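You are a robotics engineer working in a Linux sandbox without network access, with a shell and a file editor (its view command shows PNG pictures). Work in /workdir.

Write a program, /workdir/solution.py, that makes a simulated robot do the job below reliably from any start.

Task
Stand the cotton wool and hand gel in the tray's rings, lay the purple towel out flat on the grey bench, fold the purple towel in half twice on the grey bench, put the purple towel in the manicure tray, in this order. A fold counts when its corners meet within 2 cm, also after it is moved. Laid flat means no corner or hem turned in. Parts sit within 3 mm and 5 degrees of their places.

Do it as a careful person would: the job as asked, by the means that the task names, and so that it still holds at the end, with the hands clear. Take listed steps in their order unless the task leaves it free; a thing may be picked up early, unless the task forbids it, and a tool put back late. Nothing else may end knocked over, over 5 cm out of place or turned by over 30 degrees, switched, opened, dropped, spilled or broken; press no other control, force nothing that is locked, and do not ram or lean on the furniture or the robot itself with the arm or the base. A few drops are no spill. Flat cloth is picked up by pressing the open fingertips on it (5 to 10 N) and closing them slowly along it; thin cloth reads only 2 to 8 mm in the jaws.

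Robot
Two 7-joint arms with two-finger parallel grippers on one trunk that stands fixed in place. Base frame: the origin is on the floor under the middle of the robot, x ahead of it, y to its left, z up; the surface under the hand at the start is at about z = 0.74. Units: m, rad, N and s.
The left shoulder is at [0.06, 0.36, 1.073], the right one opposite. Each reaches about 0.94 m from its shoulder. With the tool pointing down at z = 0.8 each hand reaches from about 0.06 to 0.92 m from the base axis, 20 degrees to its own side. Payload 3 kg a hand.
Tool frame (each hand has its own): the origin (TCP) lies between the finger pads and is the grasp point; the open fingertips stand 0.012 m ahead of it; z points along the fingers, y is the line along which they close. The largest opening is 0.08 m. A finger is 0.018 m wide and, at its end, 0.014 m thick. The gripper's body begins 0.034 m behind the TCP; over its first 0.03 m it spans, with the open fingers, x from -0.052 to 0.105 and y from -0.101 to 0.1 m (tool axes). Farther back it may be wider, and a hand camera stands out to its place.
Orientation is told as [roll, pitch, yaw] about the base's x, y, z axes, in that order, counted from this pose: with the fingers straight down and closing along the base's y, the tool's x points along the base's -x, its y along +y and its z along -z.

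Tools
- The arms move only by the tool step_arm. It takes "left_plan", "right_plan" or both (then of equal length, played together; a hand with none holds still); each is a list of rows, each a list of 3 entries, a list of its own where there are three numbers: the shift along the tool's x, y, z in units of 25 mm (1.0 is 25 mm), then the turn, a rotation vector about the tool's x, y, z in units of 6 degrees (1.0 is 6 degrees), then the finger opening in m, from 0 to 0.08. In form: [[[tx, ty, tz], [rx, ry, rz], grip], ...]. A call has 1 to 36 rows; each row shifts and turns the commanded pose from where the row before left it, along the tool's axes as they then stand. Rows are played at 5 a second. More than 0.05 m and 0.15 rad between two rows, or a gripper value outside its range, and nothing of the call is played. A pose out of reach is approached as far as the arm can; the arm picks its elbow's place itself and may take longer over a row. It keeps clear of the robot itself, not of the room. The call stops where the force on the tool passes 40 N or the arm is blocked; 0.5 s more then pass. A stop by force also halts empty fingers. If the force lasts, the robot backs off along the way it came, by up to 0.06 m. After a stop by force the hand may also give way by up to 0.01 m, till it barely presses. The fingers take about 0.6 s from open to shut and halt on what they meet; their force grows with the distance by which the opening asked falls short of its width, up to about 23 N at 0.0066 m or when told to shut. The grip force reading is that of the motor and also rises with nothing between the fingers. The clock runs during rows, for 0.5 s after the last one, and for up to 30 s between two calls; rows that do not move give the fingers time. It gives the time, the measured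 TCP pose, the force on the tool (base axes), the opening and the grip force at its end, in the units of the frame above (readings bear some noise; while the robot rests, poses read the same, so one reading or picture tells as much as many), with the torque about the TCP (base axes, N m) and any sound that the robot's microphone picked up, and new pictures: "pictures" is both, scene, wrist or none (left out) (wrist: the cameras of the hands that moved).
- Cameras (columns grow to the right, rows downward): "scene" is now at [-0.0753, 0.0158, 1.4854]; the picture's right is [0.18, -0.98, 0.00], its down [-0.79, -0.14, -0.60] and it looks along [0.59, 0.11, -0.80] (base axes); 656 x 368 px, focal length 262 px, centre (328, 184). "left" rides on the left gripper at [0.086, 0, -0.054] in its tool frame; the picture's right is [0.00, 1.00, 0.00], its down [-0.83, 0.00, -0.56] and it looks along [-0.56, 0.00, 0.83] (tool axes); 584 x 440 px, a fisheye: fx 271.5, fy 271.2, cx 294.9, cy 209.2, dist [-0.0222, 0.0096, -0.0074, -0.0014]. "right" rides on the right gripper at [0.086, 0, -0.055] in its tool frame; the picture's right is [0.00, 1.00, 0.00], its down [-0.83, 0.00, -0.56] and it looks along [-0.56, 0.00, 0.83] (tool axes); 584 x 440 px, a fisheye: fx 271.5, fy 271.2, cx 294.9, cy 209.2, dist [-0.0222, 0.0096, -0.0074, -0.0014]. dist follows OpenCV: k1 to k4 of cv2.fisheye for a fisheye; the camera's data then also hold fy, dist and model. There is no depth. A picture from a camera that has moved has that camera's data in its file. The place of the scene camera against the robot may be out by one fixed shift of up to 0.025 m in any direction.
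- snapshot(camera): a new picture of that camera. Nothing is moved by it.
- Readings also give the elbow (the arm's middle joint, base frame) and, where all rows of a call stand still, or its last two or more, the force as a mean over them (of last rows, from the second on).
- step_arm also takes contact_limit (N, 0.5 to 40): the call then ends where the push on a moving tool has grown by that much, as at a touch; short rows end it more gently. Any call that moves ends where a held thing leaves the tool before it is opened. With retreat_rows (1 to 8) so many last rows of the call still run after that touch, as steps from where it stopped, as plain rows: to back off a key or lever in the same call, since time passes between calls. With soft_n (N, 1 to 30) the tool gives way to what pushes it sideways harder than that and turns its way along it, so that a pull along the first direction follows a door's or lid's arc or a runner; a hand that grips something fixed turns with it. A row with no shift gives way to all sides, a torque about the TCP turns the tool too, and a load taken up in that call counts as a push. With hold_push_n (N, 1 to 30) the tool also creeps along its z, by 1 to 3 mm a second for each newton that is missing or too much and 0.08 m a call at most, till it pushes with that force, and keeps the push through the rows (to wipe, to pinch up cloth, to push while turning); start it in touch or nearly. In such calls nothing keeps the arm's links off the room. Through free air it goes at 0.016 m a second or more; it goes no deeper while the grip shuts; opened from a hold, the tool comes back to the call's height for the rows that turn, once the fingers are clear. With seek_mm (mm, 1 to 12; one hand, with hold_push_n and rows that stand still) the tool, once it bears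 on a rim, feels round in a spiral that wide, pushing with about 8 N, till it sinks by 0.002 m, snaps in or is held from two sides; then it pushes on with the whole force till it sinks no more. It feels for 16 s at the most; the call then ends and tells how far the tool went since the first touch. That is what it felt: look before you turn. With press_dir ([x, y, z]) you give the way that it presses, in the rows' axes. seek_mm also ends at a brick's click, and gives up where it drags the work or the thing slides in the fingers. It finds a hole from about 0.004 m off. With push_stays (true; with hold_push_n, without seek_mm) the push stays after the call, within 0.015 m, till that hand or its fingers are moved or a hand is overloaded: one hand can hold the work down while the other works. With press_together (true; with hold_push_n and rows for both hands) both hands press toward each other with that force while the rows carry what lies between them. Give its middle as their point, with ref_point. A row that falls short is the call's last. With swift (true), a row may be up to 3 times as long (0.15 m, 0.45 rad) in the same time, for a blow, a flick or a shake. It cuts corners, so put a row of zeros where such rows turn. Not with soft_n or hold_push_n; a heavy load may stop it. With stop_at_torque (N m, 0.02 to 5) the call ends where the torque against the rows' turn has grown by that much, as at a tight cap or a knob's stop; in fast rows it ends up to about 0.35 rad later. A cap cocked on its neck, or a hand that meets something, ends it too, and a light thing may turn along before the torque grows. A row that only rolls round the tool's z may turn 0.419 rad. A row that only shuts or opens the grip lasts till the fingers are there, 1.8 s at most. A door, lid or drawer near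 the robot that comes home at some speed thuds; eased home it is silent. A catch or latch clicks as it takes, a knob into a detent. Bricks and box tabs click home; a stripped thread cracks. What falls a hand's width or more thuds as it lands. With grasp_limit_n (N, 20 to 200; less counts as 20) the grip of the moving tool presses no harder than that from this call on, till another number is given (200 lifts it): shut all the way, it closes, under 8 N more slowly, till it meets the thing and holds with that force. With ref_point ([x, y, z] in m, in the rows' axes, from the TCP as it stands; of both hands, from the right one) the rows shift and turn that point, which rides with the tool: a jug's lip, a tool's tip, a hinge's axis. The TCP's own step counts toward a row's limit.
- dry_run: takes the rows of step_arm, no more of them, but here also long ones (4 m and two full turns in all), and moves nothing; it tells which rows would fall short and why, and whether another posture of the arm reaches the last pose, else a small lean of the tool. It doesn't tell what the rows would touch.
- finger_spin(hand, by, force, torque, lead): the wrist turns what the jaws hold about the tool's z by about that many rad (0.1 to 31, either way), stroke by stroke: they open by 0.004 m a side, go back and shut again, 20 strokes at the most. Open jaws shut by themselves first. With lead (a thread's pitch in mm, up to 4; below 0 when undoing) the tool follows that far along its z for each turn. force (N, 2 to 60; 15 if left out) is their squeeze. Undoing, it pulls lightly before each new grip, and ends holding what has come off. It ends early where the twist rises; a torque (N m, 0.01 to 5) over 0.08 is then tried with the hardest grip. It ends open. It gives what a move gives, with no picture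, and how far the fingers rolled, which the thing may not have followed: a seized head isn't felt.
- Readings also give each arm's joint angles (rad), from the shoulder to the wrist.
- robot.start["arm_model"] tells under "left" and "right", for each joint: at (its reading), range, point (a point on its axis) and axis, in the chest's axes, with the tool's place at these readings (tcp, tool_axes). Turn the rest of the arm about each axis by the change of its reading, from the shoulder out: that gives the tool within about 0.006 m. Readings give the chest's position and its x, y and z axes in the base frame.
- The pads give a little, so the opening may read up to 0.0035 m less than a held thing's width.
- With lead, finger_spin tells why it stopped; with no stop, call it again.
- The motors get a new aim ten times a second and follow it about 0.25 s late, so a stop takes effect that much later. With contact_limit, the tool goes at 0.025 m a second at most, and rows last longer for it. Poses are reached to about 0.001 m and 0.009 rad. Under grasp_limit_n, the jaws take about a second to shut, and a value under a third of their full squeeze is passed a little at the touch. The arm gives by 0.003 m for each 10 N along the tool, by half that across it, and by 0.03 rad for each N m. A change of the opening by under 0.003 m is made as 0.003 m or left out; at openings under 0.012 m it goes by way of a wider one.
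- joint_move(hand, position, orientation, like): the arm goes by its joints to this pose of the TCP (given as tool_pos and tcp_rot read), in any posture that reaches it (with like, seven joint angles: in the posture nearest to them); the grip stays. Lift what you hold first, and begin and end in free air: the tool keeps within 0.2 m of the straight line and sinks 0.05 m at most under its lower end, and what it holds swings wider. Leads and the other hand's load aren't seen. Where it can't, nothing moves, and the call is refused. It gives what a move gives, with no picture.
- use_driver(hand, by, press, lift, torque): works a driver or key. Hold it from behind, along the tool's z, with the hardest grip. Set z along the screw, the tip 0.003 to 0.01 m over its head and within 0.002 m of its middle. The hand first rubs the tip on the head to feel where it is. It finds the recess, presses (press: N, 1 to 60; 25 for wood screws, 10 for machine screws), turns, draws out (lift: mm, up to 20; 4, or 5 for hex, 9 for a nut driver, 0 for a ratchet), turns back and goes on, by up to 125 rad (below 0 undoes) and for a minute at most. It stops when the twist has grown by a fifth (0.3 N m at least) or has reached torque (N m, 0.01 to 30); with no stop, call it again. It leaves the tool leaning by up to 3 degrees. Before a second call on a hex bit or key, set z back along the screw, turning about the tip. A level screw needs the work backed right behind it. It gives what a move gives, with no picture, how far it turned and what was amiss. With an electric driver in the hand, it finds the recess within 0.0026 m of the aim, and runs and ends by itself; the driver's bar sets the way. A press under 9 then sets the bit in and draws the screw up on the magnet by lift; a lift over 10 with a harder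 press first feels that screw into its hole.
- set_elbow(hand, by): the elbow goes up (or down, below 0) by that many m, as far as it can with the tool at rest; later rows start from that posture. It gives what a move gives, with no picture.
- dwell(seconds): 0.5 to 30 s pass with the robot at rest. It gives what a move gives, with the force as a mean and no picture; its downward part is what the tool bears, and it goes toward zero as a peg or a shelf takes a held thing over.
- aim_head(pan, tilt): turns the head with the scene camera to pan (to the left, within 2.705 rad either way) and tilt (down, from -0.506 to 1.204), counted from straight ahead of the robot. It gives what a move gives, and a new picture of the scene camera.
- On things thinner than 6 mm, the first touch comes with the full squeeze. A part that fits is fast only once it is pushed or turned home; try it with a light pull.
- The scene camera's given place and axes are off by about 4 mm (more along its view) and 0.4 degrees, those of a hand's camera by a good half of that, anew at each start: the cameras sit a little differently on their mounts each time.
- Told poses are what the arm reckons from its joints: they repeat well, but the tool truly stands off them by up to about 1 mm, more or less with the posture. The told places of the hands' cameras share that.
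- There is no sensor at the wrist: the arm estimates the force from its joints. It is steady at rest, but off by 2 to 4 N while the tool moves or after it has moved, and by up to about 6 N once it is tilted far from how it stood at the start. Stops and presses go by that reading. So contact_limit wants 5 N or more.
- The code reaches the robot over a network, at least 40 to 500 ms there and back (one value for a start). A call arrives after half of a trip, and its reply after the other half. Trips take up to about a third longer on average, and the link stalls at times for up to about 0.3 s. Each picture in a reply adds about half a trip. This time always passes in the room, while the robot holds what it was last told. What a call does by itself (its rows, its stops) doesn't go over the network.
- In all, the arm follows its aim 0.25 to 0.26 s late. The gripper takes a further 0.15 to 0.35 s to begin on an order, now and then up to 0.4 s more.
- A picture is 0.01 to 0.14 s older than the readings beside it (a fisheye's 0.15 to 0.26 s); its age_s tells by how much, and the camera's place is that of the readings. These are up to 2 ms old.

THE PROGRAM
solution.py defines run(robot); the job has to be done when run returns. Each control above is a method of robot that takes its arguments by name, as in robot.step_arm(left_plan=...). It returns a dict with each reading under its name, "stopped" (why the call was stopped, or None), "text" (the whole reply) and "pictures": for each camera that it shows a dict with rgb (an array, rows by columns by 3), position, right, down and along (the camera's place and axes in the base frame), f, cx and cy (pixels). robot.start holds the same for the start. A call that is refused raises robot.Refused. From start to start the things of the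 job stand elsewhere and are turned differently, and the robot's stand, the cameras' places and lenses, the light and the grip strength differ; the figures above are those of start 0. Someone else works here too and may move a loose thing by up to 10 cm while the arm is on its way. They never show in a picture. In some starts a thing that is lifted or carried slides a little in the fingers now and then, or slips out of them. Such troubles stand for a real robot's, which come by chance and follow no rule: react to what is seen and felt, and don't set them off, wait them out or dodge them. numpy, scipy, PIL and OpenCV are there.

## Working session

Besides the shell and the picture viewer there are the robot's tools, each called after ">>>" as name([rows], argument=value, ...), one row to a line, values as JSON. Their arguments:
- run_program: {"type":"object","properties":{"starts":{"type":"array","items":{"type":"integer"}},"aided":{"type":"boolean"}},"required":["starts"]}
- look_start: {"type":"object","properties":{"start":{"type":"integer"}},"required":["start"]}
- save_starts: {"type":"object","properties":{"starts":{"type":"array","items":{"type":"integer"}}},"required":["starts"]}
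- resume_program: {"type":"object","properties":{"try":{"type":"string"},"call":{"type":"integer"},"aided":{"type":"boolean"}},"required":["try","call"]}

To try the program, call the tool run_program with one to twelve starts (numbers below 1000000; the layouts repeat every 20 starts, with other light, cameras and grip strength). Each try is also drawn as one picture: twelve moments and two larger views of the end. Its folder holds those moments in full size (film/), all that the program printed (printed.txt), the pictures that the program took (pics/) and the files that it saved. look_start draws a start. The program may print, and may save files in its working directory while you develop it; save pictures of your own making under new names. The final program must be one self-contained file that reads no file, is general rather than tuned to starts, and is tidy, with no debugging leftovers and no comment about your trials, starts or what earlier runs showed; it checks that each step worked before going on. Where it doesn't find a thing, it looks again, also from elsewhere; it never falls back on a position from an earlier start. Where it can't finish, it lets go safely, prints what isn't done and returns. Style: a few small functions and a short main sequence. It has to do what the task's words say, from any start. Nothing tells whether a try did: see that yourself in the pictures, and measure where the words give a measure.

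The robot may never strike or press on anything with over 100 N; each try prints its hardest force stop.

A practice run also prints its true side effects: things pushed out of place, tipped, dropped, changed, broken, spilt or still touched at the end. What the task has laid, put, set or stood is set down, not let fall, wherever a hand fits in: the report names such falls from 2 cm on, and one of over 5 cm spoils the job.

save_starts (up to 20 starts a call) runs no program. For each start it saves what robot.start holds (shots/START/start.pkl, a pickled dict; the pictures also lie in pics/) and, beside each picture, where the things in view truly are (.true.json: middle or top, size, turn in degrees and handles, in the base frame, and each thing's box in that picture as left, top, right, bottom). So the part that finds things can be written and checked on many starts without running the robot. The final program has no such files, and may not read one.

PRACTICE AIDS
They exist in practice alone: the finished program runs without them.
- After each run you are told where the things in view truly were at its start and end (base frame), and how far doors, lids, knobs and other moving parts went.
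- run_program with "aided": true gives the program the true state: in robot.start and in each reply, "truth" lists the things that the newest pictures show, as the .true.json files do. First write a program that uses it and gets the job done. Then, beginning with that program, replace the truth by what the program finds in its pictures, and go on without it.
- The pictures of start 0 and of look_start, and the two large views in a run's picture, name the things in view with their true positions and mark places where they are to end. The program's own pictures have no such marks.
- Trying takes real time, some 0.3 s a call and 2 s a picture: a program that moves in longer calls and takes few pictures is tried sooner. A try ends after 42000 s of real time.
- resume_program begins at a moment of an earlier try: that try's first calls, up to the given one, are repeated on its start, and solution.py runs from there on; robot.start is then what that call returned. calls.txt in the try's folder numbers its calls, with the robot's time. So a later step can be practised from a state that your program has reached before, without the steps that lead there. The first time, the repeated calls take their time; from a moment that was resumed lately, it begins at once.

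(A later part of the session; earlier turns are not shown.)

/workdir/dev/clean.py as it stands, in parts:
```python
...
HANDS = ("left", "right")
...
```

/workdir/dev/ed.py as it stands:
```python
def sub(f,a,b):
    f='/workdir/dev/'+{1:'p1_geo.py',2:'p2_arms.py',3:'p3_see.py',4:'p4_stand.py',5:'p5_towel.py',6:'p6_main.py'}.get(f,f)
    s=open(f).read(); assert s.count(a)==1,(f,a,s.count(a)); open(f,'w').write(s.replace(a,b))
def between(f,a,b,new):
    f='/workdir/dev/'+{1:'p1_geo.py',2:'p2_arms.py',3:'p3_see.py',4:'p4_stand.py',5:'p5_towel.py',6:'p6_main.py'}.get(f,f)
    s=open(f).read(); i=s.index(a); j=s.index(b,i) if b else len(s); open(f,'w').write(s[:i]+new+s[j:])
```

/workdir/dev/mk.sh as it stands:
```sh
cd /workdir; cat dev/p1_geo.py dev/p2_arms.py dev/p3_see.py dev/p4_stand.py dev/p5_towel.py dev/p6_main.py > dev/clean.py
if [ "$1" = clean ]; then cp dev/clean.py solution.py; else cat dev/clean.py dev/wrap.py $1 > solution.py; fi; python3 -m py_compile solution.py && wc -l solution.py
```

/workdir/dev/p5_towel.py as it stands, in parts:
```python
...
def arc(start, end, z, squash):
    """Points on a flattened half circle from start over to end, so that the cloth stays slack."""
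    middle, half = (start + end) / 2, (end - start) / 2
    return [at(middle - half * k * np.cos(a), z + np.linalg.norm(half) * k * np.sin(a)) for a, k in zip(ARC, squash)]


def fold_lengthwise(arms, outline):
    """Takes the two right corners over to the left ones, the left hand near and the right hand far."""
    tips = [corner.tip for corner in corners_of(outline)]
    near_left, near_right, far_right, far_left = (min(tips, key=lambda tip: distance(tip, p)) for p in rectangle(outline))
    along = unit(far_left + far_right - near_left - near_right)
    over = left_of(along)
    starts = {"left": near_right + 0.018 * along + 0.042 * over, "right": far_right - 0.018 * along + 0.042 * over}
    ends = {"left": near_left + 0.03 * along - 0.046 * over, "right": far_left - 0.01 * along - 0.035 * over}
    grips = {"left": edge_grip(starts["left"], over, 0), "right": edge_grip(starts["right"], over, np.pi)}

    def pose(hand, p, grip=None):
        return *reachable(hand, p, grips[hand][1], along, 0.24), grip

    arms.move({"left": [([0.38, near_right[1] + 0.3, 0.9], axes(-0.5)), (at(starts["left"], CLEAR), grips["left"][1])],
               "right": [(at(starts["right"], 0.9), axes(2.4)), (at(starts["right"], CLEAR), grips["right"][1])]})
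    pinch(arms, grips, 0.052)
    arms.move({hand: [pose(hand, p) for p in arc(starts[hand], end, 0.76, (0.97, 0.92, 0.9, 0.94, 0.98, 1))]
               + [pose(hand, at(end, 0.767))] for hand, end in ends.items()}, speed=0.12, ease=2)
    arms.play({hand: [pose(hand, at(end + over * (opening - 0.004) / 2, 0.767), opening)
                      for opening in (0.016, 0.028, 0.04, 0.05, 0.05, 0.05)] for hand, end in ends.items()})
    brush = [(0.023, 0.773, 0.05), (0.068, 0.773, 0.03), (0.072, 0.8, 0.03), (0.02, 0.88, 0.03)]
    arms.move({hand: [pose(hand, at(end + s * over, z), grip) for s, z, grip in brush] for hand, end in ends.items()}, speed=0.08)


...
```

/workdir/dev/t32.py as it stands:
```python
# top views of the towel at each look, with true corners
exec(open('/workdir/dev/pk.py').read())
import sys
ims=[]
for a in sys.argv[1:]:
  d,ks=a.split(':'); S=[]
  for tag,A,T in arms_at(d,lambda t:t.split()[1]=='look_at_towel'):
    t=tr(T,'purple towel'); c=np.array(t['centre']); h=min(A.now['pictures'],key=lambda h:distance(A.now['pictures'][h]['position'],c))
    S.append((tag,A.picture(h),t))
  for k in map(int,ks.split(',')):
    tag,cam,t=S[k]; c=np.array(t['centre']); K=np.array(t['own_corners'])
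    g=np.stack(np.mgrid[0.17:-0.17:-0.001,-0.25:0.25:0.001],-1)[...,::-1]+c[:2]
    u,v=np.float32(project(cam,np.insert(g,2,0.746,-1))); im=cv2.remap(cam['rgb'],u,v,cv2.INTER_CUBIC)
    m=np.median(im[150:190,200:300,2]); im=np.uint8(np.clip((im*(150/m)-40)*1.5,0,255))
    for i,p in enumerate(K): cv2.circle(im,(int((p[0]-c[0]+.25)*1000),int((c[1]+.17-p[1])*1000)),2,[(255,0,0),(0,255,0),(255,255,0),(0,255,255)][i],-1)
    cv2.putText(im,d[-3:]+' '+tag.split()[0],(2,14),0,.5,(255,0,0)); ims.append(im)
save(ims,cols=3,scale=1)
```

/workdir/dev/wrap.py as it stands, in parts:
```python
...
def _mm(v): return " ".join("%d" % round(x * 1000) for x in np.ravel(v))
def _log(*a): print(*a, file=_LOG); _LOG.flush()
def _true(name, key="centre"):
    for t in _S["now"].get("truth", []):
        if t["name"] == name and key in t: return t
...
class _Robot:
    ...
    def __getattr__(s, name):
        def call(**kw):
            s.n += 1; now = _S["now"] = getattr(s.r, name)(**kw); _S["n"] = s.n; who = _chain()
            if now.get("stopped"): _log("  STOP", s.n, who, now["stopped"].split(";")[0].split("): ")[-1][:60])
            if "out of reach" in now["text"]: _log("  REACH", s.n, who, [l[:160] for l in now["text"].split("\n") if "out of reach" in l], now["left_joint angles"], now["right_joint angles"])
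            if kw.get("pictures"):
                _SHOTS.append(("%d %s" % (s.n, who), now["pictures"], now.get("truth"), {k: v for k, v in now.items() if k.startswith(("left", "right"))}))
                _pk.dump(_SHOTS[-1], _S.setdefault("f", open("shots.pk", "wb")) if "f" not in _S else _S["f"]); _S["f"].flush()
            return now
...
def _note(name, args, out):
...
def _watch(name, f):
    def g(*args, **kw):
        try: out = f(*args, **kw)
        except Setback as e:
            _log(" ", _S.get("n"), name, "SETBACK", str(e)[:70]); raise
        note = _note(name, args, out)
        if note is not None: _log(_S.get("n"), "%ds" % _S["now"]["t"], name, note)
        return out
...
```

View /workdir/dev/v.png

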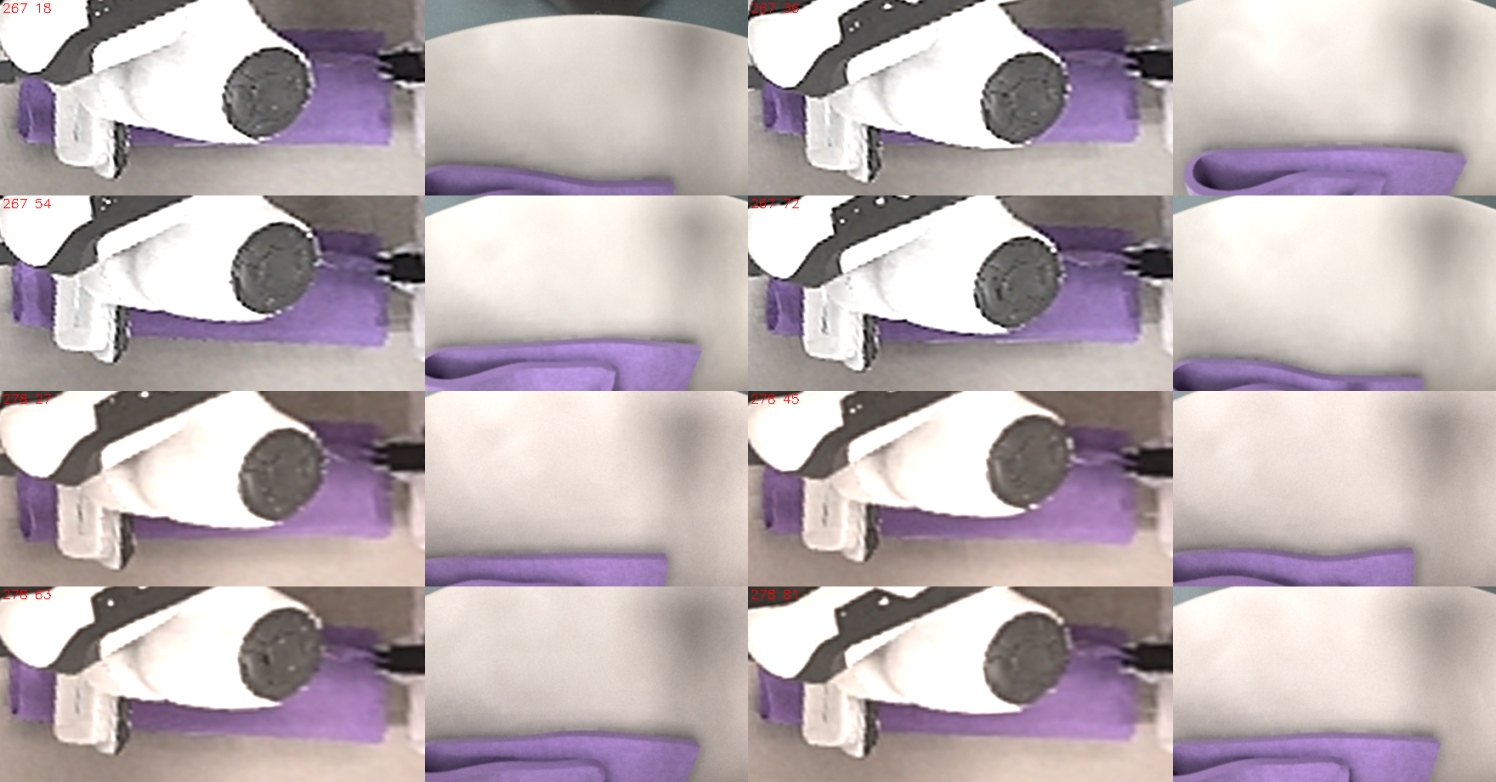

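```bash
cd /workdir && python3 dev/t32.py 032_start{278,280,267,279,284,290,285,294}:-1
```

```text
(no output)
```

View /workdir/dev/v.png

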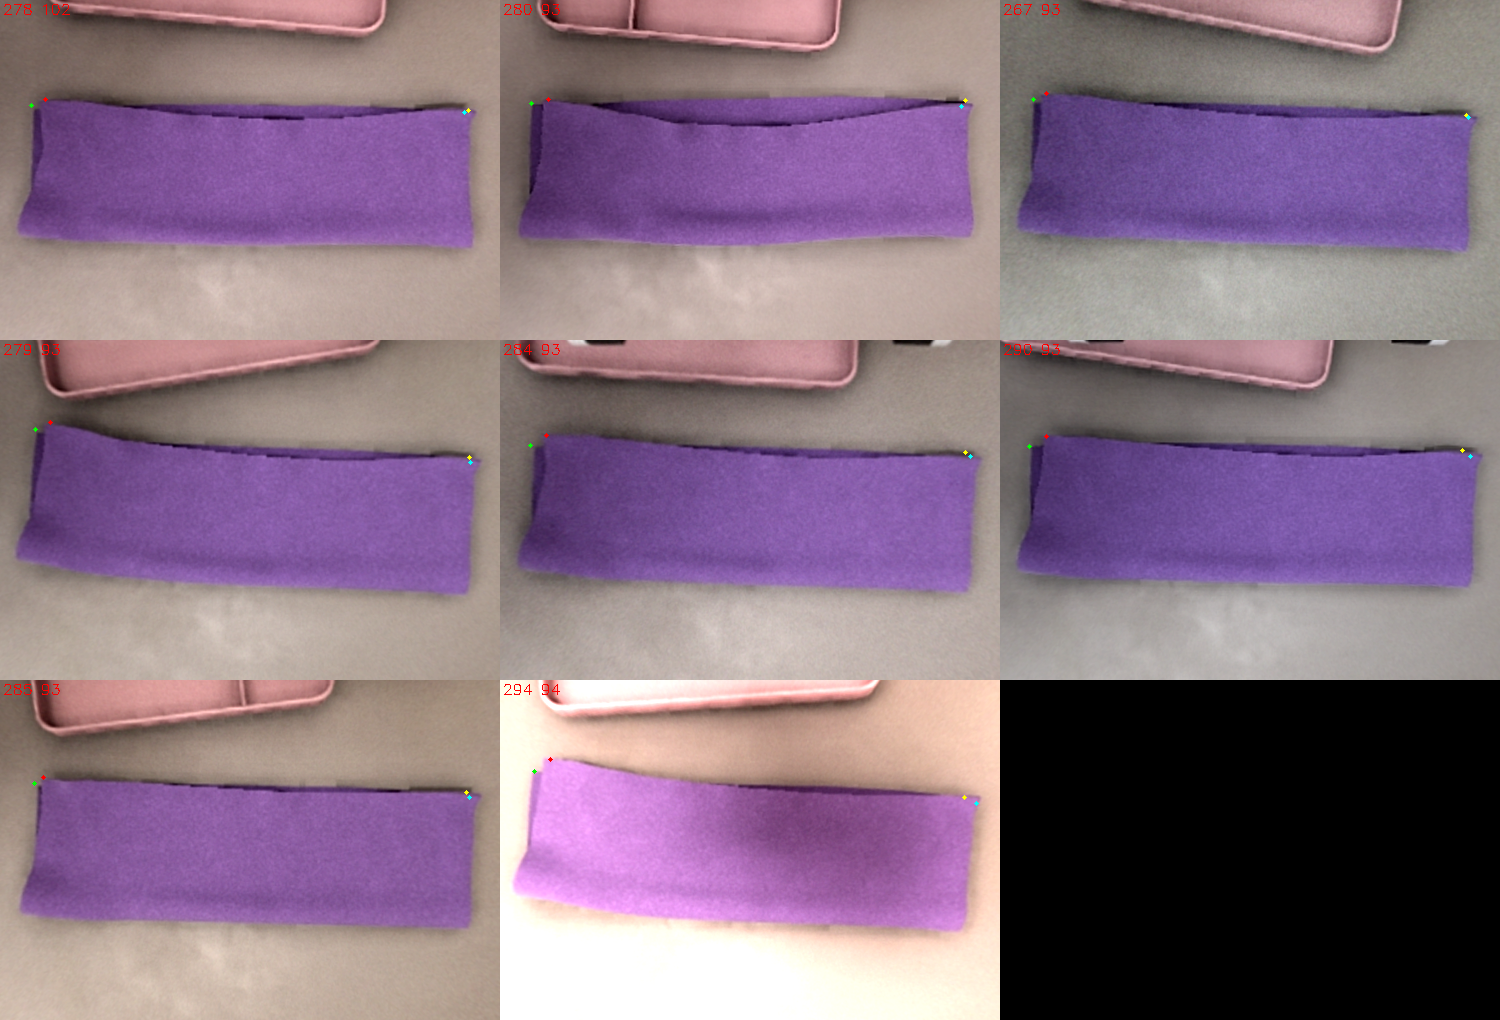

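```bash
cd /workdir && cat > /tmp/e.py <<'E'
exec(open('/workdir/dev/ed.py').read())
sub(5,'''near_left + 0.03 * along - 0.046 * over, "right": far_left - 0.01 * along - 0.035 * over}
''','''near_left + 0.031 * along - 0.0475 * over, "right": far_left - 0.009 * along - 0.034 * over}
    taut = {"left": ends["left"] - 0.004 * along, "right": ends["right"] + 0.004 * along}
''')
sub(5,'arc(starts[hand], end, 0.76,','arc(starts[hand], taut[hand], 0.76,')
sub(5,'''left ones, the left hand near and the right hand far."""''','''left ones, left hand near and right hand far, the edge between taut."""''')
sub('wrap.py','''            if kw.get("pictures"):''','''            if _S.get("in") == "fold_across" and _true("purple towel"):
                h = min(HANDS, key=lambda h: now[h + "_tool_pos"][2]); K = np.array(_true("purple towel")["own_corners"]) - now[h + "_tool_pos"]
                if now[h + "_tool_pos"][2] < 0.785 or s.n == _S.get("f2", 0) + 1: _S["f2"] = s.n * (now[h + "_tool_pos"][2] < 0.785); _log("  F2", h[0], "x", _mm(now[h + "_tool_pos"][0]), "o", _mm(now[h + "_opening"] * 10), "c0", _mm(K[0]), "c1", _mm(K[1]), "c2", _mm(K[2, :2]))
            if kw.get("pictures"):''')
sub('wrap.py','''        try: out = f(*args, **kw)''','''        if name != "pinch": _S["in"] = name
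        try: out = f(*args, **kw)''')
sub('wrap.py','''        note = _note(name, args, out)''','''        if name != "pinch": _S["in"] = None
        note = _note(name, args, out)''')
E
python3 /tmp/e.py && sh dev/mk.sh && python3 dev/fake2.py | tail -3
```

```text
926 solution.py
seconds [195, 173, 193, 173, 169, 186, 168, 173, 173, 172, 170, 172, 170, 166, 173, 172, 171, 194, 173, 169]
```

>>> run_program(starts=[297,298,299,300,301,302,303,304,305,306,307,314], aided=true)

```text
start 297: the program ran to its end; ended at 220 s after 88 calls; force stops 0; side effects: none; picture: runs/033_start297/film.png
truly, at the start (base frame, m): manicure tray middle [0.476, 0.2, 0.75], turned 90.0 degrees; cotton wool jar middle [0.506, 0.421, 0.774], turned -83.0 degrees; hand gel bottle middle [0.409, 0.426, 0.784], turned -74.0 degrees; purple towel middle [0.472, -0.139, 0.763], its own corners [[0.535, -0.122, 0.743], [0.491, -0.036, 0.743], [0.377, -0.043, 0.744], [0.372, -0.295, 0.753]], 34% lying open; grey bench top [0.647, -0.36, 0.74], turned 90.0 degrees; manicure tray top [0.477, 0.244, 0.744], turned -90.0 degrees; black powder jar middle [0.546, -0.44, 0.761], turned -90.0 degrees; yellow powder jar middle [0.611, -0.44, 0.761], turned -90.0 degrees; green lacquer bottle middle [0.676, -0.44, 0.774], turned -90.0 degrees; purple powder jar middle [0.546, -0.505, 0.761], turned -90.0 degrees; beige powder jar middle [0.611, -0.505, 0.761], turned -90.0 degrees; red lacquer bottle middle [0.741, -0.44, 0.774], turned -90.0 degrees
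truly, at the end (base frame, m): manicure tray middle [0.476, 0.2, 0.75], turned 90.0 degrees; cotton wool jar middle [0.415, 0.101, 0.778], turned -83.0 degrees; hand gel bottle middle [0.537, 0.1, 0.788], turned -74.0 degrees; purple towel middle [0.479, 0.238, 0.756], its own corners [[0.592, 0.293, 0.761], [0.581, 0.295, 0.766], [0.59, 0.29, 0.747], [0.589, 0.29, 0.755]], 25% lying open; grey bench top [0.647, -0.36, 0.74], turned 90.0 degrees; manicure tray top [0.477, 0.244, 0.744], turned -90.0 degrees; purple powder jar middle [0.546, -0.505, 0.761], turned -90.0 degrees; black powder jar middle [0.546, -0.44, 0.761], turned -90.0 degrees; beige powder jar middle [0.611, -0.505, 0.761], turned -90.0 degrees; yellow powder jar middle [0.611, -0.44, 0.761], turned -90.0 degrees; stepped side middle [0.639, -0.569, 0.801], turned -90.0 degrees; orange lacquer bottle middle [0.676, -0.505, 0.774], turned -90.0 degrees; green lacquer bottle middle [0.676, -0.44, 0.774], turned -90.0 degrees; stepped side middle [0.639, -0.621, 0.801], turned -90.0 degrees; slotted block middle [0.639, -0.595, 0.748], turned -90.0 degrees; silver glitter pot middle [0.551, -0.715, 0.753], turned -90.0 degrees

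start 298: the program ran to its end; ended at 193 s after 76 calls; force stops 0; side effects: none; picture: runs/033_start298/film.png
truly, at the start (base frame, m): manicure tray middle [0.509, 0.267, 0.75], turned -95.0 degrees; cotton wool jar middle [0.51, 0.498, 0.774], turned -68.0 degrees; hand gel bottle middle [0.417, 0.498, 0.784], turned -95.0 degrees; purple towel middle [0.515, -0.133, 0.761], its own corners [[0.563, -0.097, 0.743], [0.503, -0.029, 0.743], [0.405, -0.058, 0.745], [0.472, -0.313, 0.753]], 34% lying open; grey bench top [0.647, -0.31, 0.74], turned 90.0 degrees; manicure tray top [0.505, 0.224, 0.744], turned 85.0 degrees; yellow powder jar middle [0.611, -0.39, 0.761], turned -90.0 degrees; green lacquer bottle middle [0.676, -0.39, 0.774], turned -90.0 degrees; black powder jar middle [0.546, -0.39, 0.761], turned -90.0 degrees; red lacquer bottle middle [0.741, -0.39, 0.774], turned -90.0 degrees; beige powder jar middle [0.611, -0.455, 0.761], turned -90.0 degrees; orange lacquer bottle middle [0.676, -0.455, 0.774], turned -90.0 degrees; purple powder jar middle [0.546, -0.455, 0.761], turned -90.0 degrees; blue lacquer bottle middle [0.741, -0.455, 0.774], turned -90.0 degrees; stepped side middle [0.639, -0.519, 0.801], turned -90.0 degrees; slotted block middle [0.639, -0.545, 0.748], turned -90.0 degrees
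truly, at the end (base frame, m): manicure tray middle [0.509, 0.267, 0.75], turned -95.0 degrees; cotton wool jar middle [0.578, 0.361, 0.778], turned -69.0 degrees; hand gel bottle middle [0.459, 0.372, 0.788], turned -95.0 degrees; purple towel middle [0.493, 0.223, 0.756], its own corners [[0.609, 0.278, 0.754], [0.601, 0.276, 0.763], [0.589, 0.283, 0.747], [0.596, 0.277, 0.752]], 25% lying open; grey bench top [0.647, -0.31, 0.74], turned 90.0 degrees; manicure tray top [0.505, 0.224, 0.744], turned 85.0 degrees; purple powder jar middle [0.546, -0.455, 0.761], turned -90.0 degrees; black powder jar middle [0.546, -0.39, 0.761], turned -90.0 degrees; beige powder jar middle [0.611, -0.455, 0.761], turned -90.0 degrees; stepped side middle [0.639, -0.519, 0.801], turned -90.0 degrees; yellow powder jar middle [0.611, -0.39, 0.761], turned -90.0 degrees; stepped side middle [0.639, -0.571, 0.801], turned -90.0 degrees; slotted block middle [0.639, -0.545, 0.748], turned -90.0 degrees; orange lacquer bottle middle [0.676, -0.455, 0.774], turned -90.0 degrees; silver glitter pot middle [0.551, -0.665, 0.753], turned -90.0 degrees; green lacquer bottle middle [0.676, -0.39, 0.774], turned -90.0 degrees

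start 299: the program ran to its end; ended at 190 s after 74 calls; force stops 0; side effects: none; picture: runs/033_start299/film.png
truly, at the start (base frame, m): manicure tray middle [0.481, 0.247, 0.75], turned -81.0 degrees; cotton wool jar middle [0.516, 0.472, 0.774], turned -99.0 degrees; hand gel bottle middle [0.404, 0.452, 0.784], turned -84.0 degrees; purple towel middle [0.507, -0.15, 0.762], its own corners [[0.567, -0.121, 0.743], [0.514, -0.049, 0.743], [0.406, -0.062, 0.745], [0.43, -0.32, 0.752]], 35% lying open; grey bench top [0.647, -0.31, 0.74], turned 90.0 degrees; manicure tray top [0.487, 0.204, 0.744], turned 99.0 degrees; yellow powder jar middle [0.611, -0.39, 0.761], turned -90.0 degrees; black powder jar middle [0.546, -0.39, 0.761], turned -90.0 degrees; green lacquer bottle middle [0.676, -0.39, 0.774], turned -90.0 degrees; red lacquer bottle middle [0.741, -0.39, 0.774], turned -90.0 degrees; beige powder jar middle [0.611, -0.455, 0.761], turned -90.0 degrees; purple powder jar middle [0.546, -0.455, 0.761], turned -90.0 degrees; orange lacquer bottle middle [0.676, -0.455, 0.774], turned -90.0 degrees; blue lacquer bottle middle [0.741, -0.455, 0.774], turned -90.0 degrees; stepped side middle [0.639, -0.519, 0.801], turned -90.0 degrees; slotted block middle [0.639, -0.545, 0.748], turned -90.0 degrees
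truly, at the end (base frame, m): manicure tray middle [0.481, 0.25, 0.75], turned -82.0 degrees; cotton wool jar middle [0.526, 0.358, 0.778], turned -99.0 degrees; hand gel bottle middle [0.407, 0.341, 0.788], turned -84.0 degrees; purple towel middle [0.485, 0.206, 0.756], its own corners [[0.582, 0.287, 0.757], [0.57, 0.29, 0.766], [0.573, 0.288, 0.747], [0.573, 0.291, 0.756]], 26% lying open; grey bench top [0.647, -0.31, 0.74], turned 90.0 degrees; manicure tray top [0.488, 0.207, 0.744], turned 98.0 degrees; purple powder jar middle [0.546, -0.455, 0.761], turned -90.0 degrees; black powder jar middle [0.546, -0.39, 0.761], turned -90.0 degrees; beige powder jar middle [0.611, -0.455, 0.761], turned -90.0 degrees; stepped side middle [0.639, -0.519, 0.801], turned -90.0 degrees; yellow powder jar middle [0.611, -0.39, 0.761], turned -90.0 degrees; stepped side middle [0.639, -0.571, 0.801], turned -90.0 degrees; slotted block middle [0.639, -0.545, 0.748], turned -90.0 degrees; orange lacquer bottle middle [0.676, -0.455, 0.774], turned -90.0 degrees; silver glitter pot middle [0.551, -0.665, 0.753], turned -90.0 degrees; green lacquer bottle middle [0.676, -0.39, 0.774], turned -90.0 degrees

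start 300: the program ran to its end; ended at 274 s after 101 calls; force stops 1, the hardest at 53 N; side effects: none; picture: runs/033_start300/film.png
truly, at the start (base frame, m): manicure tray middle [0.489, 0.246, 0.75], turned -5.0 degrees; cotton wool jar middle [0.528, 0.494, 0.774], turned -118.0 degrees; hand gel bottle middle [0.43, 0.487, 0.784], turned -101.0 degrees; purple towel middle [0.497, -0.038, 0.761], its own corners [[0.565, -0.018, 0.743], [0.523, 0.059, 0.743], [0.428, 0.068, 0.744], [0.375, -0.159, 0.754]], 31% lying open; grey bench top [0.647, -0.31, 0.74], turned 90.0 degrees; manicure tray top [0.532, 0.242, 0.744], turned 175.0 degrees; green lacquer bottle middle [0.676, -0.39, 0.774], turned -90.0 degrees; red lacquer bottle middle [0.741, -0.39, 0.774], turned -90.0 degrees; yellow powder jar middle [0.611, -0.39, 0.761], turned -90.0 degrees; black powder jar middle [0.546, -0.39, 0.761], turned -90.0 degrees; orange lacquer bottle middle [0.676, -0.455, 0.774], turned -90.0 degrees; blue lacquer bottle middle [0.741, -0.455, 0.774], turned -90.0 degrees; beige powder jar middle [0.611, -0.455, 0.761], turned -90.0 degrees; purple powder jar middle [0.546, -0.455, 0.761], turned -90.0 degrees
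truly, at the end (base frame, m): manicure tray middle [0.489, 0.245, 0.75], turned -5.0 degrees; cotton wool jar middle [0.394, 0.315, 0.778], turned -117.0 degrees; hand gel bottle middle [0.384, 0.196, 0.788], turned -102.0 degrees; purple towel middle [0.522, 0.221, 0.756], its own corners [[0.57, 0.105, 0.76], [0.57, 0.116, 0.766], [0.572, 0.111, 0.747], [0.568, 0.107, 0.754]], 26% lying open; grey bench top [0.647, -0.31, 0.74], turned 90.0 degrees; manicure tray top [0.532, 0.242, 0.744], turned 175.0 degrees; purple powder jar middle [0.546, -0.455, 0.761], turned -90.0 degrees; black powder jar middle [0.546, -0.39, 0.761], turned -90.0 degrees; beige powder jar middle [0.611, -0.455, 0.761], turned -90.0 degrees; stepped side middle [0.639, -0.519, 0.801], turned -90.0 degrees; yellow powder jar middle [0.611, -0.39, 0.761], turned -90.0 degrees; stepped side middle [0.639, -0.571, 0.801], turned -90.0 degrees; slotted block middle [0.639, -0.545, 0.748], turned -90.0 degrees; orange lacquer bottle middle [0.676, -0.455, 0.774], turned -90.0 degrees; silver glitter pot middle [0.551, -0.665, 0.753], turned -90.0 degrees; green lacquer bottle middle [0.676, -0.39, 0.774], turned -90.0 degrees
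Not done: put the towel in the tray (the towel could not be drawn into the tray)

start 301: the program ran to its end; ended at 202 s after 77 calls; force stops 0; side effects: none; picture: runs/033_start301/film.png
truly, at the start (base frame, m): manicure tray middle [0.558, 0.272, 0.75], turned -90.0 degrees; cotton wool jar middle [0.533, 0.51, 0.774], turned -100.0 degrees; hand gel bottle middle [0.43, 0.478, 0.784], turned -105.0 degrees; purple towel middle [0.51, -0.133, 0.76], its own corners [[0.564, -0.098, 0.743], [0.498, -0.03, 0.743], [0.402, -0.053, 0.745], [0.455, -0.313, 0.753]], 35% lying open; grey bench top [0.647, -0.31, 0.74], turned 90.0 degrees; manicure tray top [0.559, 0.228, 0.744], turned 90.0 degrees; black powder jar middle [0.546, -0.39, 0.761], turned -90.0 degrees; yellow powder jar middle [0.611, -0.39, 0.761], turned -90.0 degrees; green lacquer bottle middle [0.676, -0.39, 0.774], turned -90.0 degrees; purple powder jar middle [0.546, -0.455, 0.761], turned -90.0 degrees; beige powder jar middle [0.611, -0.455, 0.761], turned -90.0 degrees; red lacquer bottle middle [0.741, -0.39, 0.774], turned -90.0 degrees
truly, at the end (base frame, m): manicure tray middle [0.559, 0.272, 0.75], turned -90.0 degrees; cotton wool jar middle [0.617, 0.372, 0.778], turned -100.0 degrees; hand gel bottle middle [0.499, 0.371, 0.788], turned -106.0 degrees; purple towel middle [0.56, 0.219, 0.757], its own corners [[0.678, 0.273, 0.76], [0.664, 0.275, 0.766], [0.667, 0.269, 0.747], [0.667, 0.268, 0.754]], 27% lying open; grey bench top [0.647, -0.31, 0.74], turned 90.0 degrees; manicure tray top [0.559, 0.228, 0.744], turned 90.0 degrees; purple powder jar middle [0.546, -0.455, 0.761], turned -90.0 degrees; black powder jar middle [0.546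, -0.39, 0.761], turned -90.0 degrees; beige powder jar middle [0.611, -0.455, 0.761], turned -90.0 degrees; stepped side middle [0.639, -0.519, 0.801], turned -90.0 degrees; yellow powder jar middle [0.611, -0.39, 0.761], turned -90.0 degrees; stepped side middle [0.639, -0.571, 0.801], turned -90.0 degrees; slotted block middle [0.639, -0.545, 0.748], turned -90.0 degrees; orange lacquer bottle middle [0.676, -0.455, 0.774], turned -90.0 degrees; silver glitter pot middle [0.551, -0.665, 0.753], turned -90.0 degrees; green lacquer bottle middle [0.676, -0.39, 0.774], turned -90.0 degrees

start 302: the program ran to its end; ended at 216 s after 83 calls; force stops 0; side effects: none; picture: runs/033_start302/film.png
truly, at the start (base frame, m): manicure tray middle [0.559, 0.149, 0.75], turned -6.0 degrees; cotton wool jar middle [0.524, 0.377, 0.774], turned -89.0 degrees; hand gel bottle middle [0.403, 0.398, 0.784], turned -96.0 degrees; purple towel middle [0.475, -0.217, 0.762], its own corners [[0.537, -0.193, 0.743], [0.488, -0.112, 0.743], [0.378, -0.127, 0.752], [0.401, -0.388, 0.753]], 33% lying open; grey bench top [0.647, -0.41, 0.74], turned 90.0 degrees; manicure tray top [0.602, 0.144, 0.744], turned 174.0 degrees; black powder jar middle [0.546, -0.49, 0.761], turned -90.0 degrees; yellow powder jar middle [0.611, -0.49, 0.761], turned -90.0 degrees; green lacquer bottle middle [0.676, -0.49, 0.774], turned -90.0 degrees; purple powder jar middle [0.546, -0.555, 0.761], turned -90.0 degrees; beige powder jar middle [0.611, -0.555, 0.761], turned -90.0 degrees; red lacquer bottle middle [0.741, -0.49, 0.774], turned -90.0 degrees; orange lacquer bottle middle [0.676, -0.555, 0.774], turned -90.0 degrees
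truly, at the end (base frame, m): manicure tray middle [0.559, 0.15, 0.75], turned -6.0 degrees; cotton wool jar middle [0.465, 0.22, 0.778], turned -90.0 degrees; hand gel bottle middle [0.453, 0.102, 0.788], turned -96.0 degrees; purple towel middle [0.586, 0.137, 0.756], its own corners [[0.632, 0.019, 0.759], [0.635, 0.031, 0.765], [0.631, 0.023, 0.747], [0.63, 0.022, 0.753]], 26% lying open; grey bench top [0.647, -0.41, 0.74], turned 90.0 degrees; manicure tray top [0.602, 0.145, 0.744], turned 174.0 degrees; black powder jar middle [0.546, -0.49, 0.761], turned -90.0 degrees; purple powder jar middle [0.546, -0.555, 0.761], turned -90.0 degrees; yellow powder jar middle [0.611, -0.49, 0.761], turned -90.0 degrees; beige powder jar middle [0.611, -0.555, 0.761], turned -90.0 degrees; green lacquer bottle middle [0.676, -0.49, 0.774], turned -90.0 degrees; stepped side middle [0.639, -0.619, 0.801], turned -90.0 degrees; orange lacquer bottle middle [0.676, -0.555, 0.774], turned -90.0 degrees; stepped side middle [0.639, -0.671, 0.801], turned -90.0 degrees; slotted block middle [0.639, -0.645, 0.748], turned -90.0 degrees; red lacquer bottle middle [0.741, -0.49, 0.774], turned -90.0 degrees

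start 303: the program ran to its end; ended at 195 s after 76 calls; force stops 0; side effects: none; picture: runs/033_start303/film.png
truly, at the start (base frame, m): manicure tray middle [0.504, 0.308, 0.75], turned -96.0 degrees; cotton wool jar middle [0.5, 0.557, 0.774], turned -74.0 degrees; hand gel bottle middle [0.411, 0.505, 0.784], turned -104.0 degrees; purple towel middle [0.499, -0.025, 0.761], its own corners [[0.56, 0.004, 0.743], [0.517, 0.081, 0.743], [0.413, 0.075, 0.745], [0.415, -0.188, 0.753]], 33% lying open; grey bench top [0.647, -0.26, 0.74], turned 90.0 degrees; manicure tray top [0.5, 0.265, 0.744], turned 84.0 degrees; black powder jar middle [0.546, -0.34, 0.761], turned -90.0 degrees; yellow powder jar middle [0.611, -0.34, 0.761], turned -90.0 degrees; green lacquer bottle middle [0.676, -0.34, 0.774], turned -90.0 degrees; purple powder jar middle [0.546, -0.405, 0.761], turned -90.0 degrees; beige powder jar middle [0.611, -0.405, 0.761], turned -90.0 degrees; red lacquer bottle middle [0.741, -0.34, 0.774], turned -90.0 degrees
truly, at the end (base frame, m): manicure tray middle [0.504, 0.308, 0.75], turned -96.0 degrees; cotton wool jar middle [0.573, 0.402, 0.778], turned -73.0 degrees; hand gel bottle middle [0.454, 0.414, 0.788], turned -104.0 degrees; purple towel middle [0.505, 0.259, 0.757], its own corners [[0.624, 0.303, 0.763], [0.6, 0.29, 0.767], [0.621, 0.309, 0.747], [0.625, 0.305, 0.758]], 27% lying open; grey bench top [0.647, -0.26, 0.74], turned 90.0 degrees; manicure tray top [0.5, 0.265, 0.744], turned 84.0 degrees; purple powder jar middle [0.546, -0.405, 0.761], turned -90.0 degrees; stepped side middle [0.639, -0.469, 0.801], turned -90.0 degrees; stepped side middle [0.639, -0.521, 0.801], turned -90.0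 degrees; beige powder jar middle [0.611, -0.405, 0.761], turned -90.0 degrees; black powder jar middle [0.546, -0.34, 0.761], turned -90.0 degrees; silver glitter pot middle [0.551, -0.615, 0.753], turned -90.0 degrees; slotted block middle [0.639, -0.495, 0.748], turned -90.0 degrees; yellow powder jar middle [0.611, -0.34, 0.761], turned -90.0 degrees; orange lacquer bottle middle [0.676, -0.405, 0.774], turned -90.0 degrees; gold glitter pot middle [0.551, -0.685, 0.753], turned -90.0 degrees

start 304: the program ran to its end; ended at 221 s after 84 calls; force stops 0; side effects: none; picture: runs/033_start304/film.png
truly, at the start (base frame, m): manicure tray middle [0.477, 0.251, 0.75], turned -93.0 degrees; cotton wool jar middle [0.539, 0.506, 0.774], turned -76.0 degrees; hand gel bottle middle [0.425, 0.469, 0.784], turned -102.0 degrees; purple towel middle [0.506, -0.053, 0.761], its own corners [[0.56, -0.017, 0.743], [0.492, 0.046, 0.743], [0.395, 0.026, 0.748], [0.457, -0.232, 0.75]], 33% lying open; grey bench top [0.647, -0.31, 0.74], turned 90.0 degrees; manicure tray top [0.475, 0.207, 0.744], turned 87.0 degrees; green lacquer bottle middle [0.676, -0.39, 0.774], turned -90.0 degrees; yellow powder jar middle [0.611, -0.39, 0.761], turned -90.0 degrees; red lacquer bottle middle [0.741, -0.39, 0.774], turned -90.0 degrees; black powder jar middle [0.546, -0.39, 0.761], turned -90.0 degrees; orange lacquer bottle middle [0.676, -0.455, 0.774], turned -90.0 degrees; beige powder jar middle [0.611, -0.455, 0.761], turned -90.0 degrees; blue lacquer bottle middle [0.741, -0.455, 0.774], turned -90.0 degrees; purple powder jar middle [0.546, -0.455, 0.761], turned -90.0 degrees; stepped side middle [0.639, -0.519, 0.801], turned -90.0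 degrees
truly, at the end (base frame, m): manicure tray middle [0.477, 0.251, 0.75], turned -93.0 degrees; cotton wool jar middle [0.541, 0.348, 0.778], turned -75.0 degrees; hand gel bottle middle [0.422, 0.355, 0.788], turned -102.0 degrees; purple towel middle [0.463, 0.205, 0.756], its own corners [[0.58, 0.263, 0.75], [0.57, 0.262, 0.763], [0.562, 0.261, 0.747], [0.564, 0.261, 0.752]], 26% lying open; grey bench top [0.647, -0.31, 0.74], turned 90.0 degrees; manicure tray top [0.475, 0.207, 0.744], turned 87.0 degrees; purple powder jar middle [0.546, -0.455, 0.761], turned -90.0 degrees; black powder jar middle [0.546, -0.39, 0.761], turned -90.0 degrees; beige powder jar middle [0.611, -0.455, 0.761], turned -90.0 degrees; stepped side middle [0.639, -0.519, 0.801], turned -90.0 degrees; yellow powder jar middle [0.611, -0.39, 0.761], turned -90.0 degrees; stepped side middle [0.639, -0.571, 0.801], turned -90.0 degrees; slotted block middle [0.639, -0.545, 0.748], turned -90.0 degrees; orange lacquer bottle middle [0.676, -0.455, 0.774], turned -90.0 degrees; silver glitter pot middle [0.551, -0.665, 0.753], turned -90.0 degrees; green lacquer bottle middle [0.676, -0.39, 0.774], turned -90.0 degrees

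start 305: the program ran to its end; ended at 206 s after 83 calls; force stops 0; side effects: none; picture: runs/033_start305/film.png
truly, at the start (base frame, m): manicure tray middle [0.454, 0.253, 0.75], turned -174.0 degrees; cotton wool jar middle [0.509, 0.51, 0.774], turned -90.0 degrees; hand gel bottle middle [0.419, 0.483, 0.784], turned -100.0 degrees; purple towel middle [0.456, -0.128, 0.76], its own corners [[0.514, -0.091, 0.743], [0.459, -0.02, 0.743], [0.356, -0.043, 0.744], [0.396, -0.303, 0.752]], 34% lying open; grey bench top [0.647, -0.31, 0.74], turned 90.0 degrees; manicure tray top [0.41, 0.248, 0.744], turned 6.0 degrees; black powder jar middle [0.546, -0.39, 0.761], turned -90.0 degrees; yellow powder jar middle [0.611, -0.39, 0.761], turned -90.0 degrees; green lacquer bottle middle [0.676, -0.39, 0.774], turned -90.0 degrees; purple powder jar middle [0.546, -0.455, 0.761], turned -90.0 degrees; red lacquer bottle middle [0.741, -0.39, 0.774], turned -90.0 degrees; beige powder jar middle [0.611, -0.455, 0.761], turned -90.0 degrees; orange lacquer bottle middle [0.676, -0.455, 0.774], turned -90.0 degrees; blue lacquer bottle middle [0.741, -0.455, 0.774], turned -90.0 degrees; stepped side middle [0.639, -0.519, 0.801], turned -90.0 degrees
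truly, at the end (base frame, m): manicure tray middle [0.454, 0.253, 0.75], turned -174.0 degrees; cotton wool jar middle [0.558, 0.205, 0.778], turned -89.0 degrees; hand gel bottle middle [0.547, 0.325, 0.788], turned -105.0 degrees; purple towel middle [0.404, 0.245, 0.756], its own corners [[0.474, 0.146, 0.762], [0.465, 0.159, 0.766], [0.481, 0.14, 0.747], [0.479, 0.136, 0.759]], 27% lying open; grey bench top [0.647, -0.31, 0.74], turned 90.0 degrees; manicure tray top [0.41, 0.248, 0.744], turned 6.0 degrees; purple powder jar middle [0.546, -0.455, 0.761], turned -90.0 degrees; black powder jar middle [0.546, -0.39, 0.761], turned -90.0 degrees; beige powder jar middle [0.611, -0.455, 0.761], turned -90.0 degrees; stepped side middle [0.639, -0.519, 0.801], turned -90.0 degrees; yellow powder jar middle [0.611, -0.39, 0.761], turned -90.0 degrees; stepped side middle [0.639, -0.571, 0.801], turned -90.0 degrees; slotted block middle [0.639, -0.545, 0.748], turned -90.0 degrees; orange lacquer bottle middle [0.676, -0.455, 0.774], turned -90.0 degrees; silver glitter pot middle [0.551, -0.665, 0.753], turned -90.0 degrees; green lacquer bottle middle [0.676, -0.39, 0.774], turned -90.0 degrees

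start 306: the program ran to its end; ended at 233 s after 82 calls; force stops 0; side effects: none; picture: runs/033_start306/film.png
truly, at the start (base frame, m): manicure tray middle [0.557, 0.162, 0.75], turned -89.0 degrees; cotton wool jar middle [0.534, 0.402, 0.774], turned -88.0 degrees; hand gel bottle middle [0.409, 0.374, 0.784], turned -86.0 degrees; purple towel middle [0.527, -0.268, 0.761], its own corners [[0.584, -0.23, 0.743], [0.516, -0.168, 0.743], [0.412, -0.191, 0.761], [0.474, -0.444, 0.753]], 33% lying open; grey bench top [0.647, -0.41, 0.74], turned 90.0 degrees; manicure tray top [0.557, 0.119, 0.744], turned 91.0 degrees; black powder jar middle [0.546, -0.49, 0.761], turned -90.0 degrees; yellow powder jar middle [0.611, -0.49, 0.761], turned -90.0 degrees
truly, at the end (base frame, m): manicure tray middle [0.557, 0.162, 0.75], turned -89.0 degrees; cotton wool jar middle [0.614, 0.264, 0.778], turned -86.0 degrees; hand gel bottle middle [0.494, 0.261, 0.788], turned -86.0 degrees; purple towel middle [0.555, 0.114, 0.756], its own corners [[0.665, 0.177, 0.761], [0.651, 0.178, 0.768], [0.659, 0.177, 0.747], [0.66, 0.177, 0.756]], 26% lying open; grey bench top [0.647, -0.41, 0.74], turned 90.0 degrees; manicure tray top [0.557, 0.119, 0.744], turned 91.0 degrees; black powder jar middle [0.546, -0.49, 0.761], turned -90.0 degrees; purple powder jar middle [0.546, -0.555, 0.761], turned -90.0 degrees; yellow powder jar middle [0.611, -0.49, 0.761], turned -90.0 degrees; beige powder jar middle [0.611, -0.555, 0.761], turned -90.0 degrees; green lacquer bottle middle [0.676, -0.49, 0.774], turned -90.0 degrees; stepped side middle [0.639, -0.619, 0.801], turned -90.0 degrees; orange lacquer bottle middle [0.676, -0.555, 0.774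], turned -90.0 degrees; stepped side middle [0.639, -0.671, 0.801], turned -90.0 degrees; slotted block middle [0.639, -0.645, 0.748], turned -90.0 degrees; red lacquer bottle middle [0.741, -0.49, 0.774], turned -90.0 degrees

start 307: the program ran to its end; ended at 227 s after 77 calls; force stops 0; side effects: none; picture: runs/033_start307/film.png
truly, at the start (base frame, m): manicure tray middle [0.534, 0.255, 0.75], turned -101.0 degrees; cotton wool jar middle [0.536, 0.497, 0.774], turned -87.0 degrees; hand gel bottle middle [0.429, 0.493, 0.784], turned -103.0 degrees; purple towel middle [0.536, -0.093, 0.761], its own corners [[0.589, -0.059, 0.743], [0.521, 0.012, 0.743], [0.431, -0.01, 0.744], [0.477, -0.269, 0.753]], 36% lying open; grey bench top [0.647, -0.31, 0.74], turned 90.0 degrees; manicure tray top [0.526, 0.212, 0.744], turned 79.0 degrees; yellow powder jar middle [0.611, -0.39, 0.761], turned -90.0 degrees; black powder jar middle [0.546, -0.39, 0.761], turned -90.0 degrees; green lacquer bottle middle [0.676, -0.39, 0.774], turned -90.0 degrees; red lacquer bottle middle [0.741, -0.39, 0.774], turned -90.0 degrees; beige powder jar middle [0.611, -0.455, 0.761], turned -90.0 degrees; purple powder jar middle [0.546, -0.455, 0.761], turned -90.0 degrees; orange lacquer bottle middle [0.676, -0.455, 0.774], turned -90.0 degrees; blue lacquer bottle middle [0.741, -0.455, 0.774], turned -90.0 degrees; stepped side middle [0.639, -0.519, 0.801], turned -90.0 degrees
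truly, at the end (base frame, m): manicure tray middle [0.534, 0.255, 0.75], turned -101.0 degrees; cotton wool jar middle [0.611, 0.341, 0.778], turned -87.0 degrees; hand gel bottle middle [0.494, 0.365, 0.788], turned -103.0 degrees; purple towel middle [0.523, 0.207, 0.756], its own corners [[0.647, 0.249, 0.758], [0.637, 0.245, 0.764], [0.629, 0.248, 0.747], [0.636, 0.242, 0.753]], 27% lying open; grey bench top [0.647, -0.31, 0.74], turned 90.0 degrees; manicure tray top [0.526, 0.212, 0.744], turned 79.0 degrees; purple powder jar middle [0.546, -0.455, 0.761], turned -90.0 degrees; black powder jar middle [0.546, -0.39, 0.761], turned -90.0 degrees; beige powder jar middle [0.611, -0.455, 0.761], turned -90.0 degrees; stepped side middle [0.639, -0.519, 0.801], turned -90.0 degrees; yellow powder jar middle [0.611, -0.39, 0.761], turned -90.0 degrees; stepped side middle [0.639, -0.571, 0.801], turned -90.0 degrees; slotted block middle [0.639, -0.545, 0.748], turned -90.0 degrees; orange lacquer bottle middle [0.676, -0.455, 0.774], turned -90.0 degrees; silver glitter pot middle [0.551, -0.665, 0.753], turned -90.0 degrees; green lacquer bottle middle [0.676, -0.39, 0.774], turned -90.0 degrees

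start 314: the program ran to its end; ended at 216 s after 82 calls; force stops 0; side effects: none; picture: runs/033_start314/film.png
truly, at the start (base frame, m): manicure tray middle [0.492, 0.364, 0.75], turned -87.0 degrees; cotton wool jar middle [0.52, 0.597, 0.774], turned -116.0 degrees; hand gel bottle middle [0.422, 0.597, 0.784], turned -74.0 degrees; purple towel middle [0.518, 0.023, 0.762], its own corners [[0.58, 0.051, 0.743], [0.525, 0.125, 0.743], [0.426, 0.116, 0.744], [0.433, -0.142, 0.753]], 35% lying open; grey bench top [0.647, -0.21, 0.74], turned 90.0 degrees; manicure tray top [0.494, 0.321, 0.744], turned 93.0 degrees; black powder jar middle [0.546, -0.29, 0.761], turned -90.0 degrees; yellow powder jar middle [0.611, -0.29, 0.761], turned -90.0 degrees; green lacquer bottle middle [0.676, -0.29, 0.774], turned -90.0 degrees
truly, at the end (base frame, m): manicure tray middle [0.492, 0.364, 0.75], turned -87.0 degrees; cotton wool jar middle [0.545, 0.468, 0.778], turned -112.0 degrees; hand gel bottle middle [0.427, 0.462, 0.788], turned -73.0 degrees; purple towel middle [0.498, 0.318, 0.756], its own corners [[0.607, 0.392, 0.757], [0.6, 0.389, 0.765], [0.592, 0.381, 0.747], [0.597, 0.382, 0.753]], 28% lying open; grey bench top [0.647, -0.21, 0.74], turned 90.0 degrees; manicure tray top [0.494, 0.321, 0.744], turned 93.0 degrees; silver glitter pot middle [0.551, -0.565, 0.753], turned -90.0 degrees; purple powder jar middle [0.546, -0.355, 0.761], turned -90.0 degrees; stepped side middle [0.639, -0.471, 0.801], turned -90.0 degrees; stepped side middle [0.639, -0.419, 0.801], turned -90.0 degrees; gold glitter pot middle [0.551, -0.635, 0.753], turned -90.0 degrees; slotted block middle [0.639, -0.445, 0.748], turned -90.0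 degrees; beige powder jar middle [0.611, -0.355, 0.761], turned -90.0 degrees; black powder jar middle [0.546, -0.29, 0.761], turned -90.0 degrees; orange lacquer bottle middle [0.676, -0.355, 0.774], turned -90.0 degrees; yellow powder jar middle [0.611, -0.29, 0.761], turned -90.0 degrees
```

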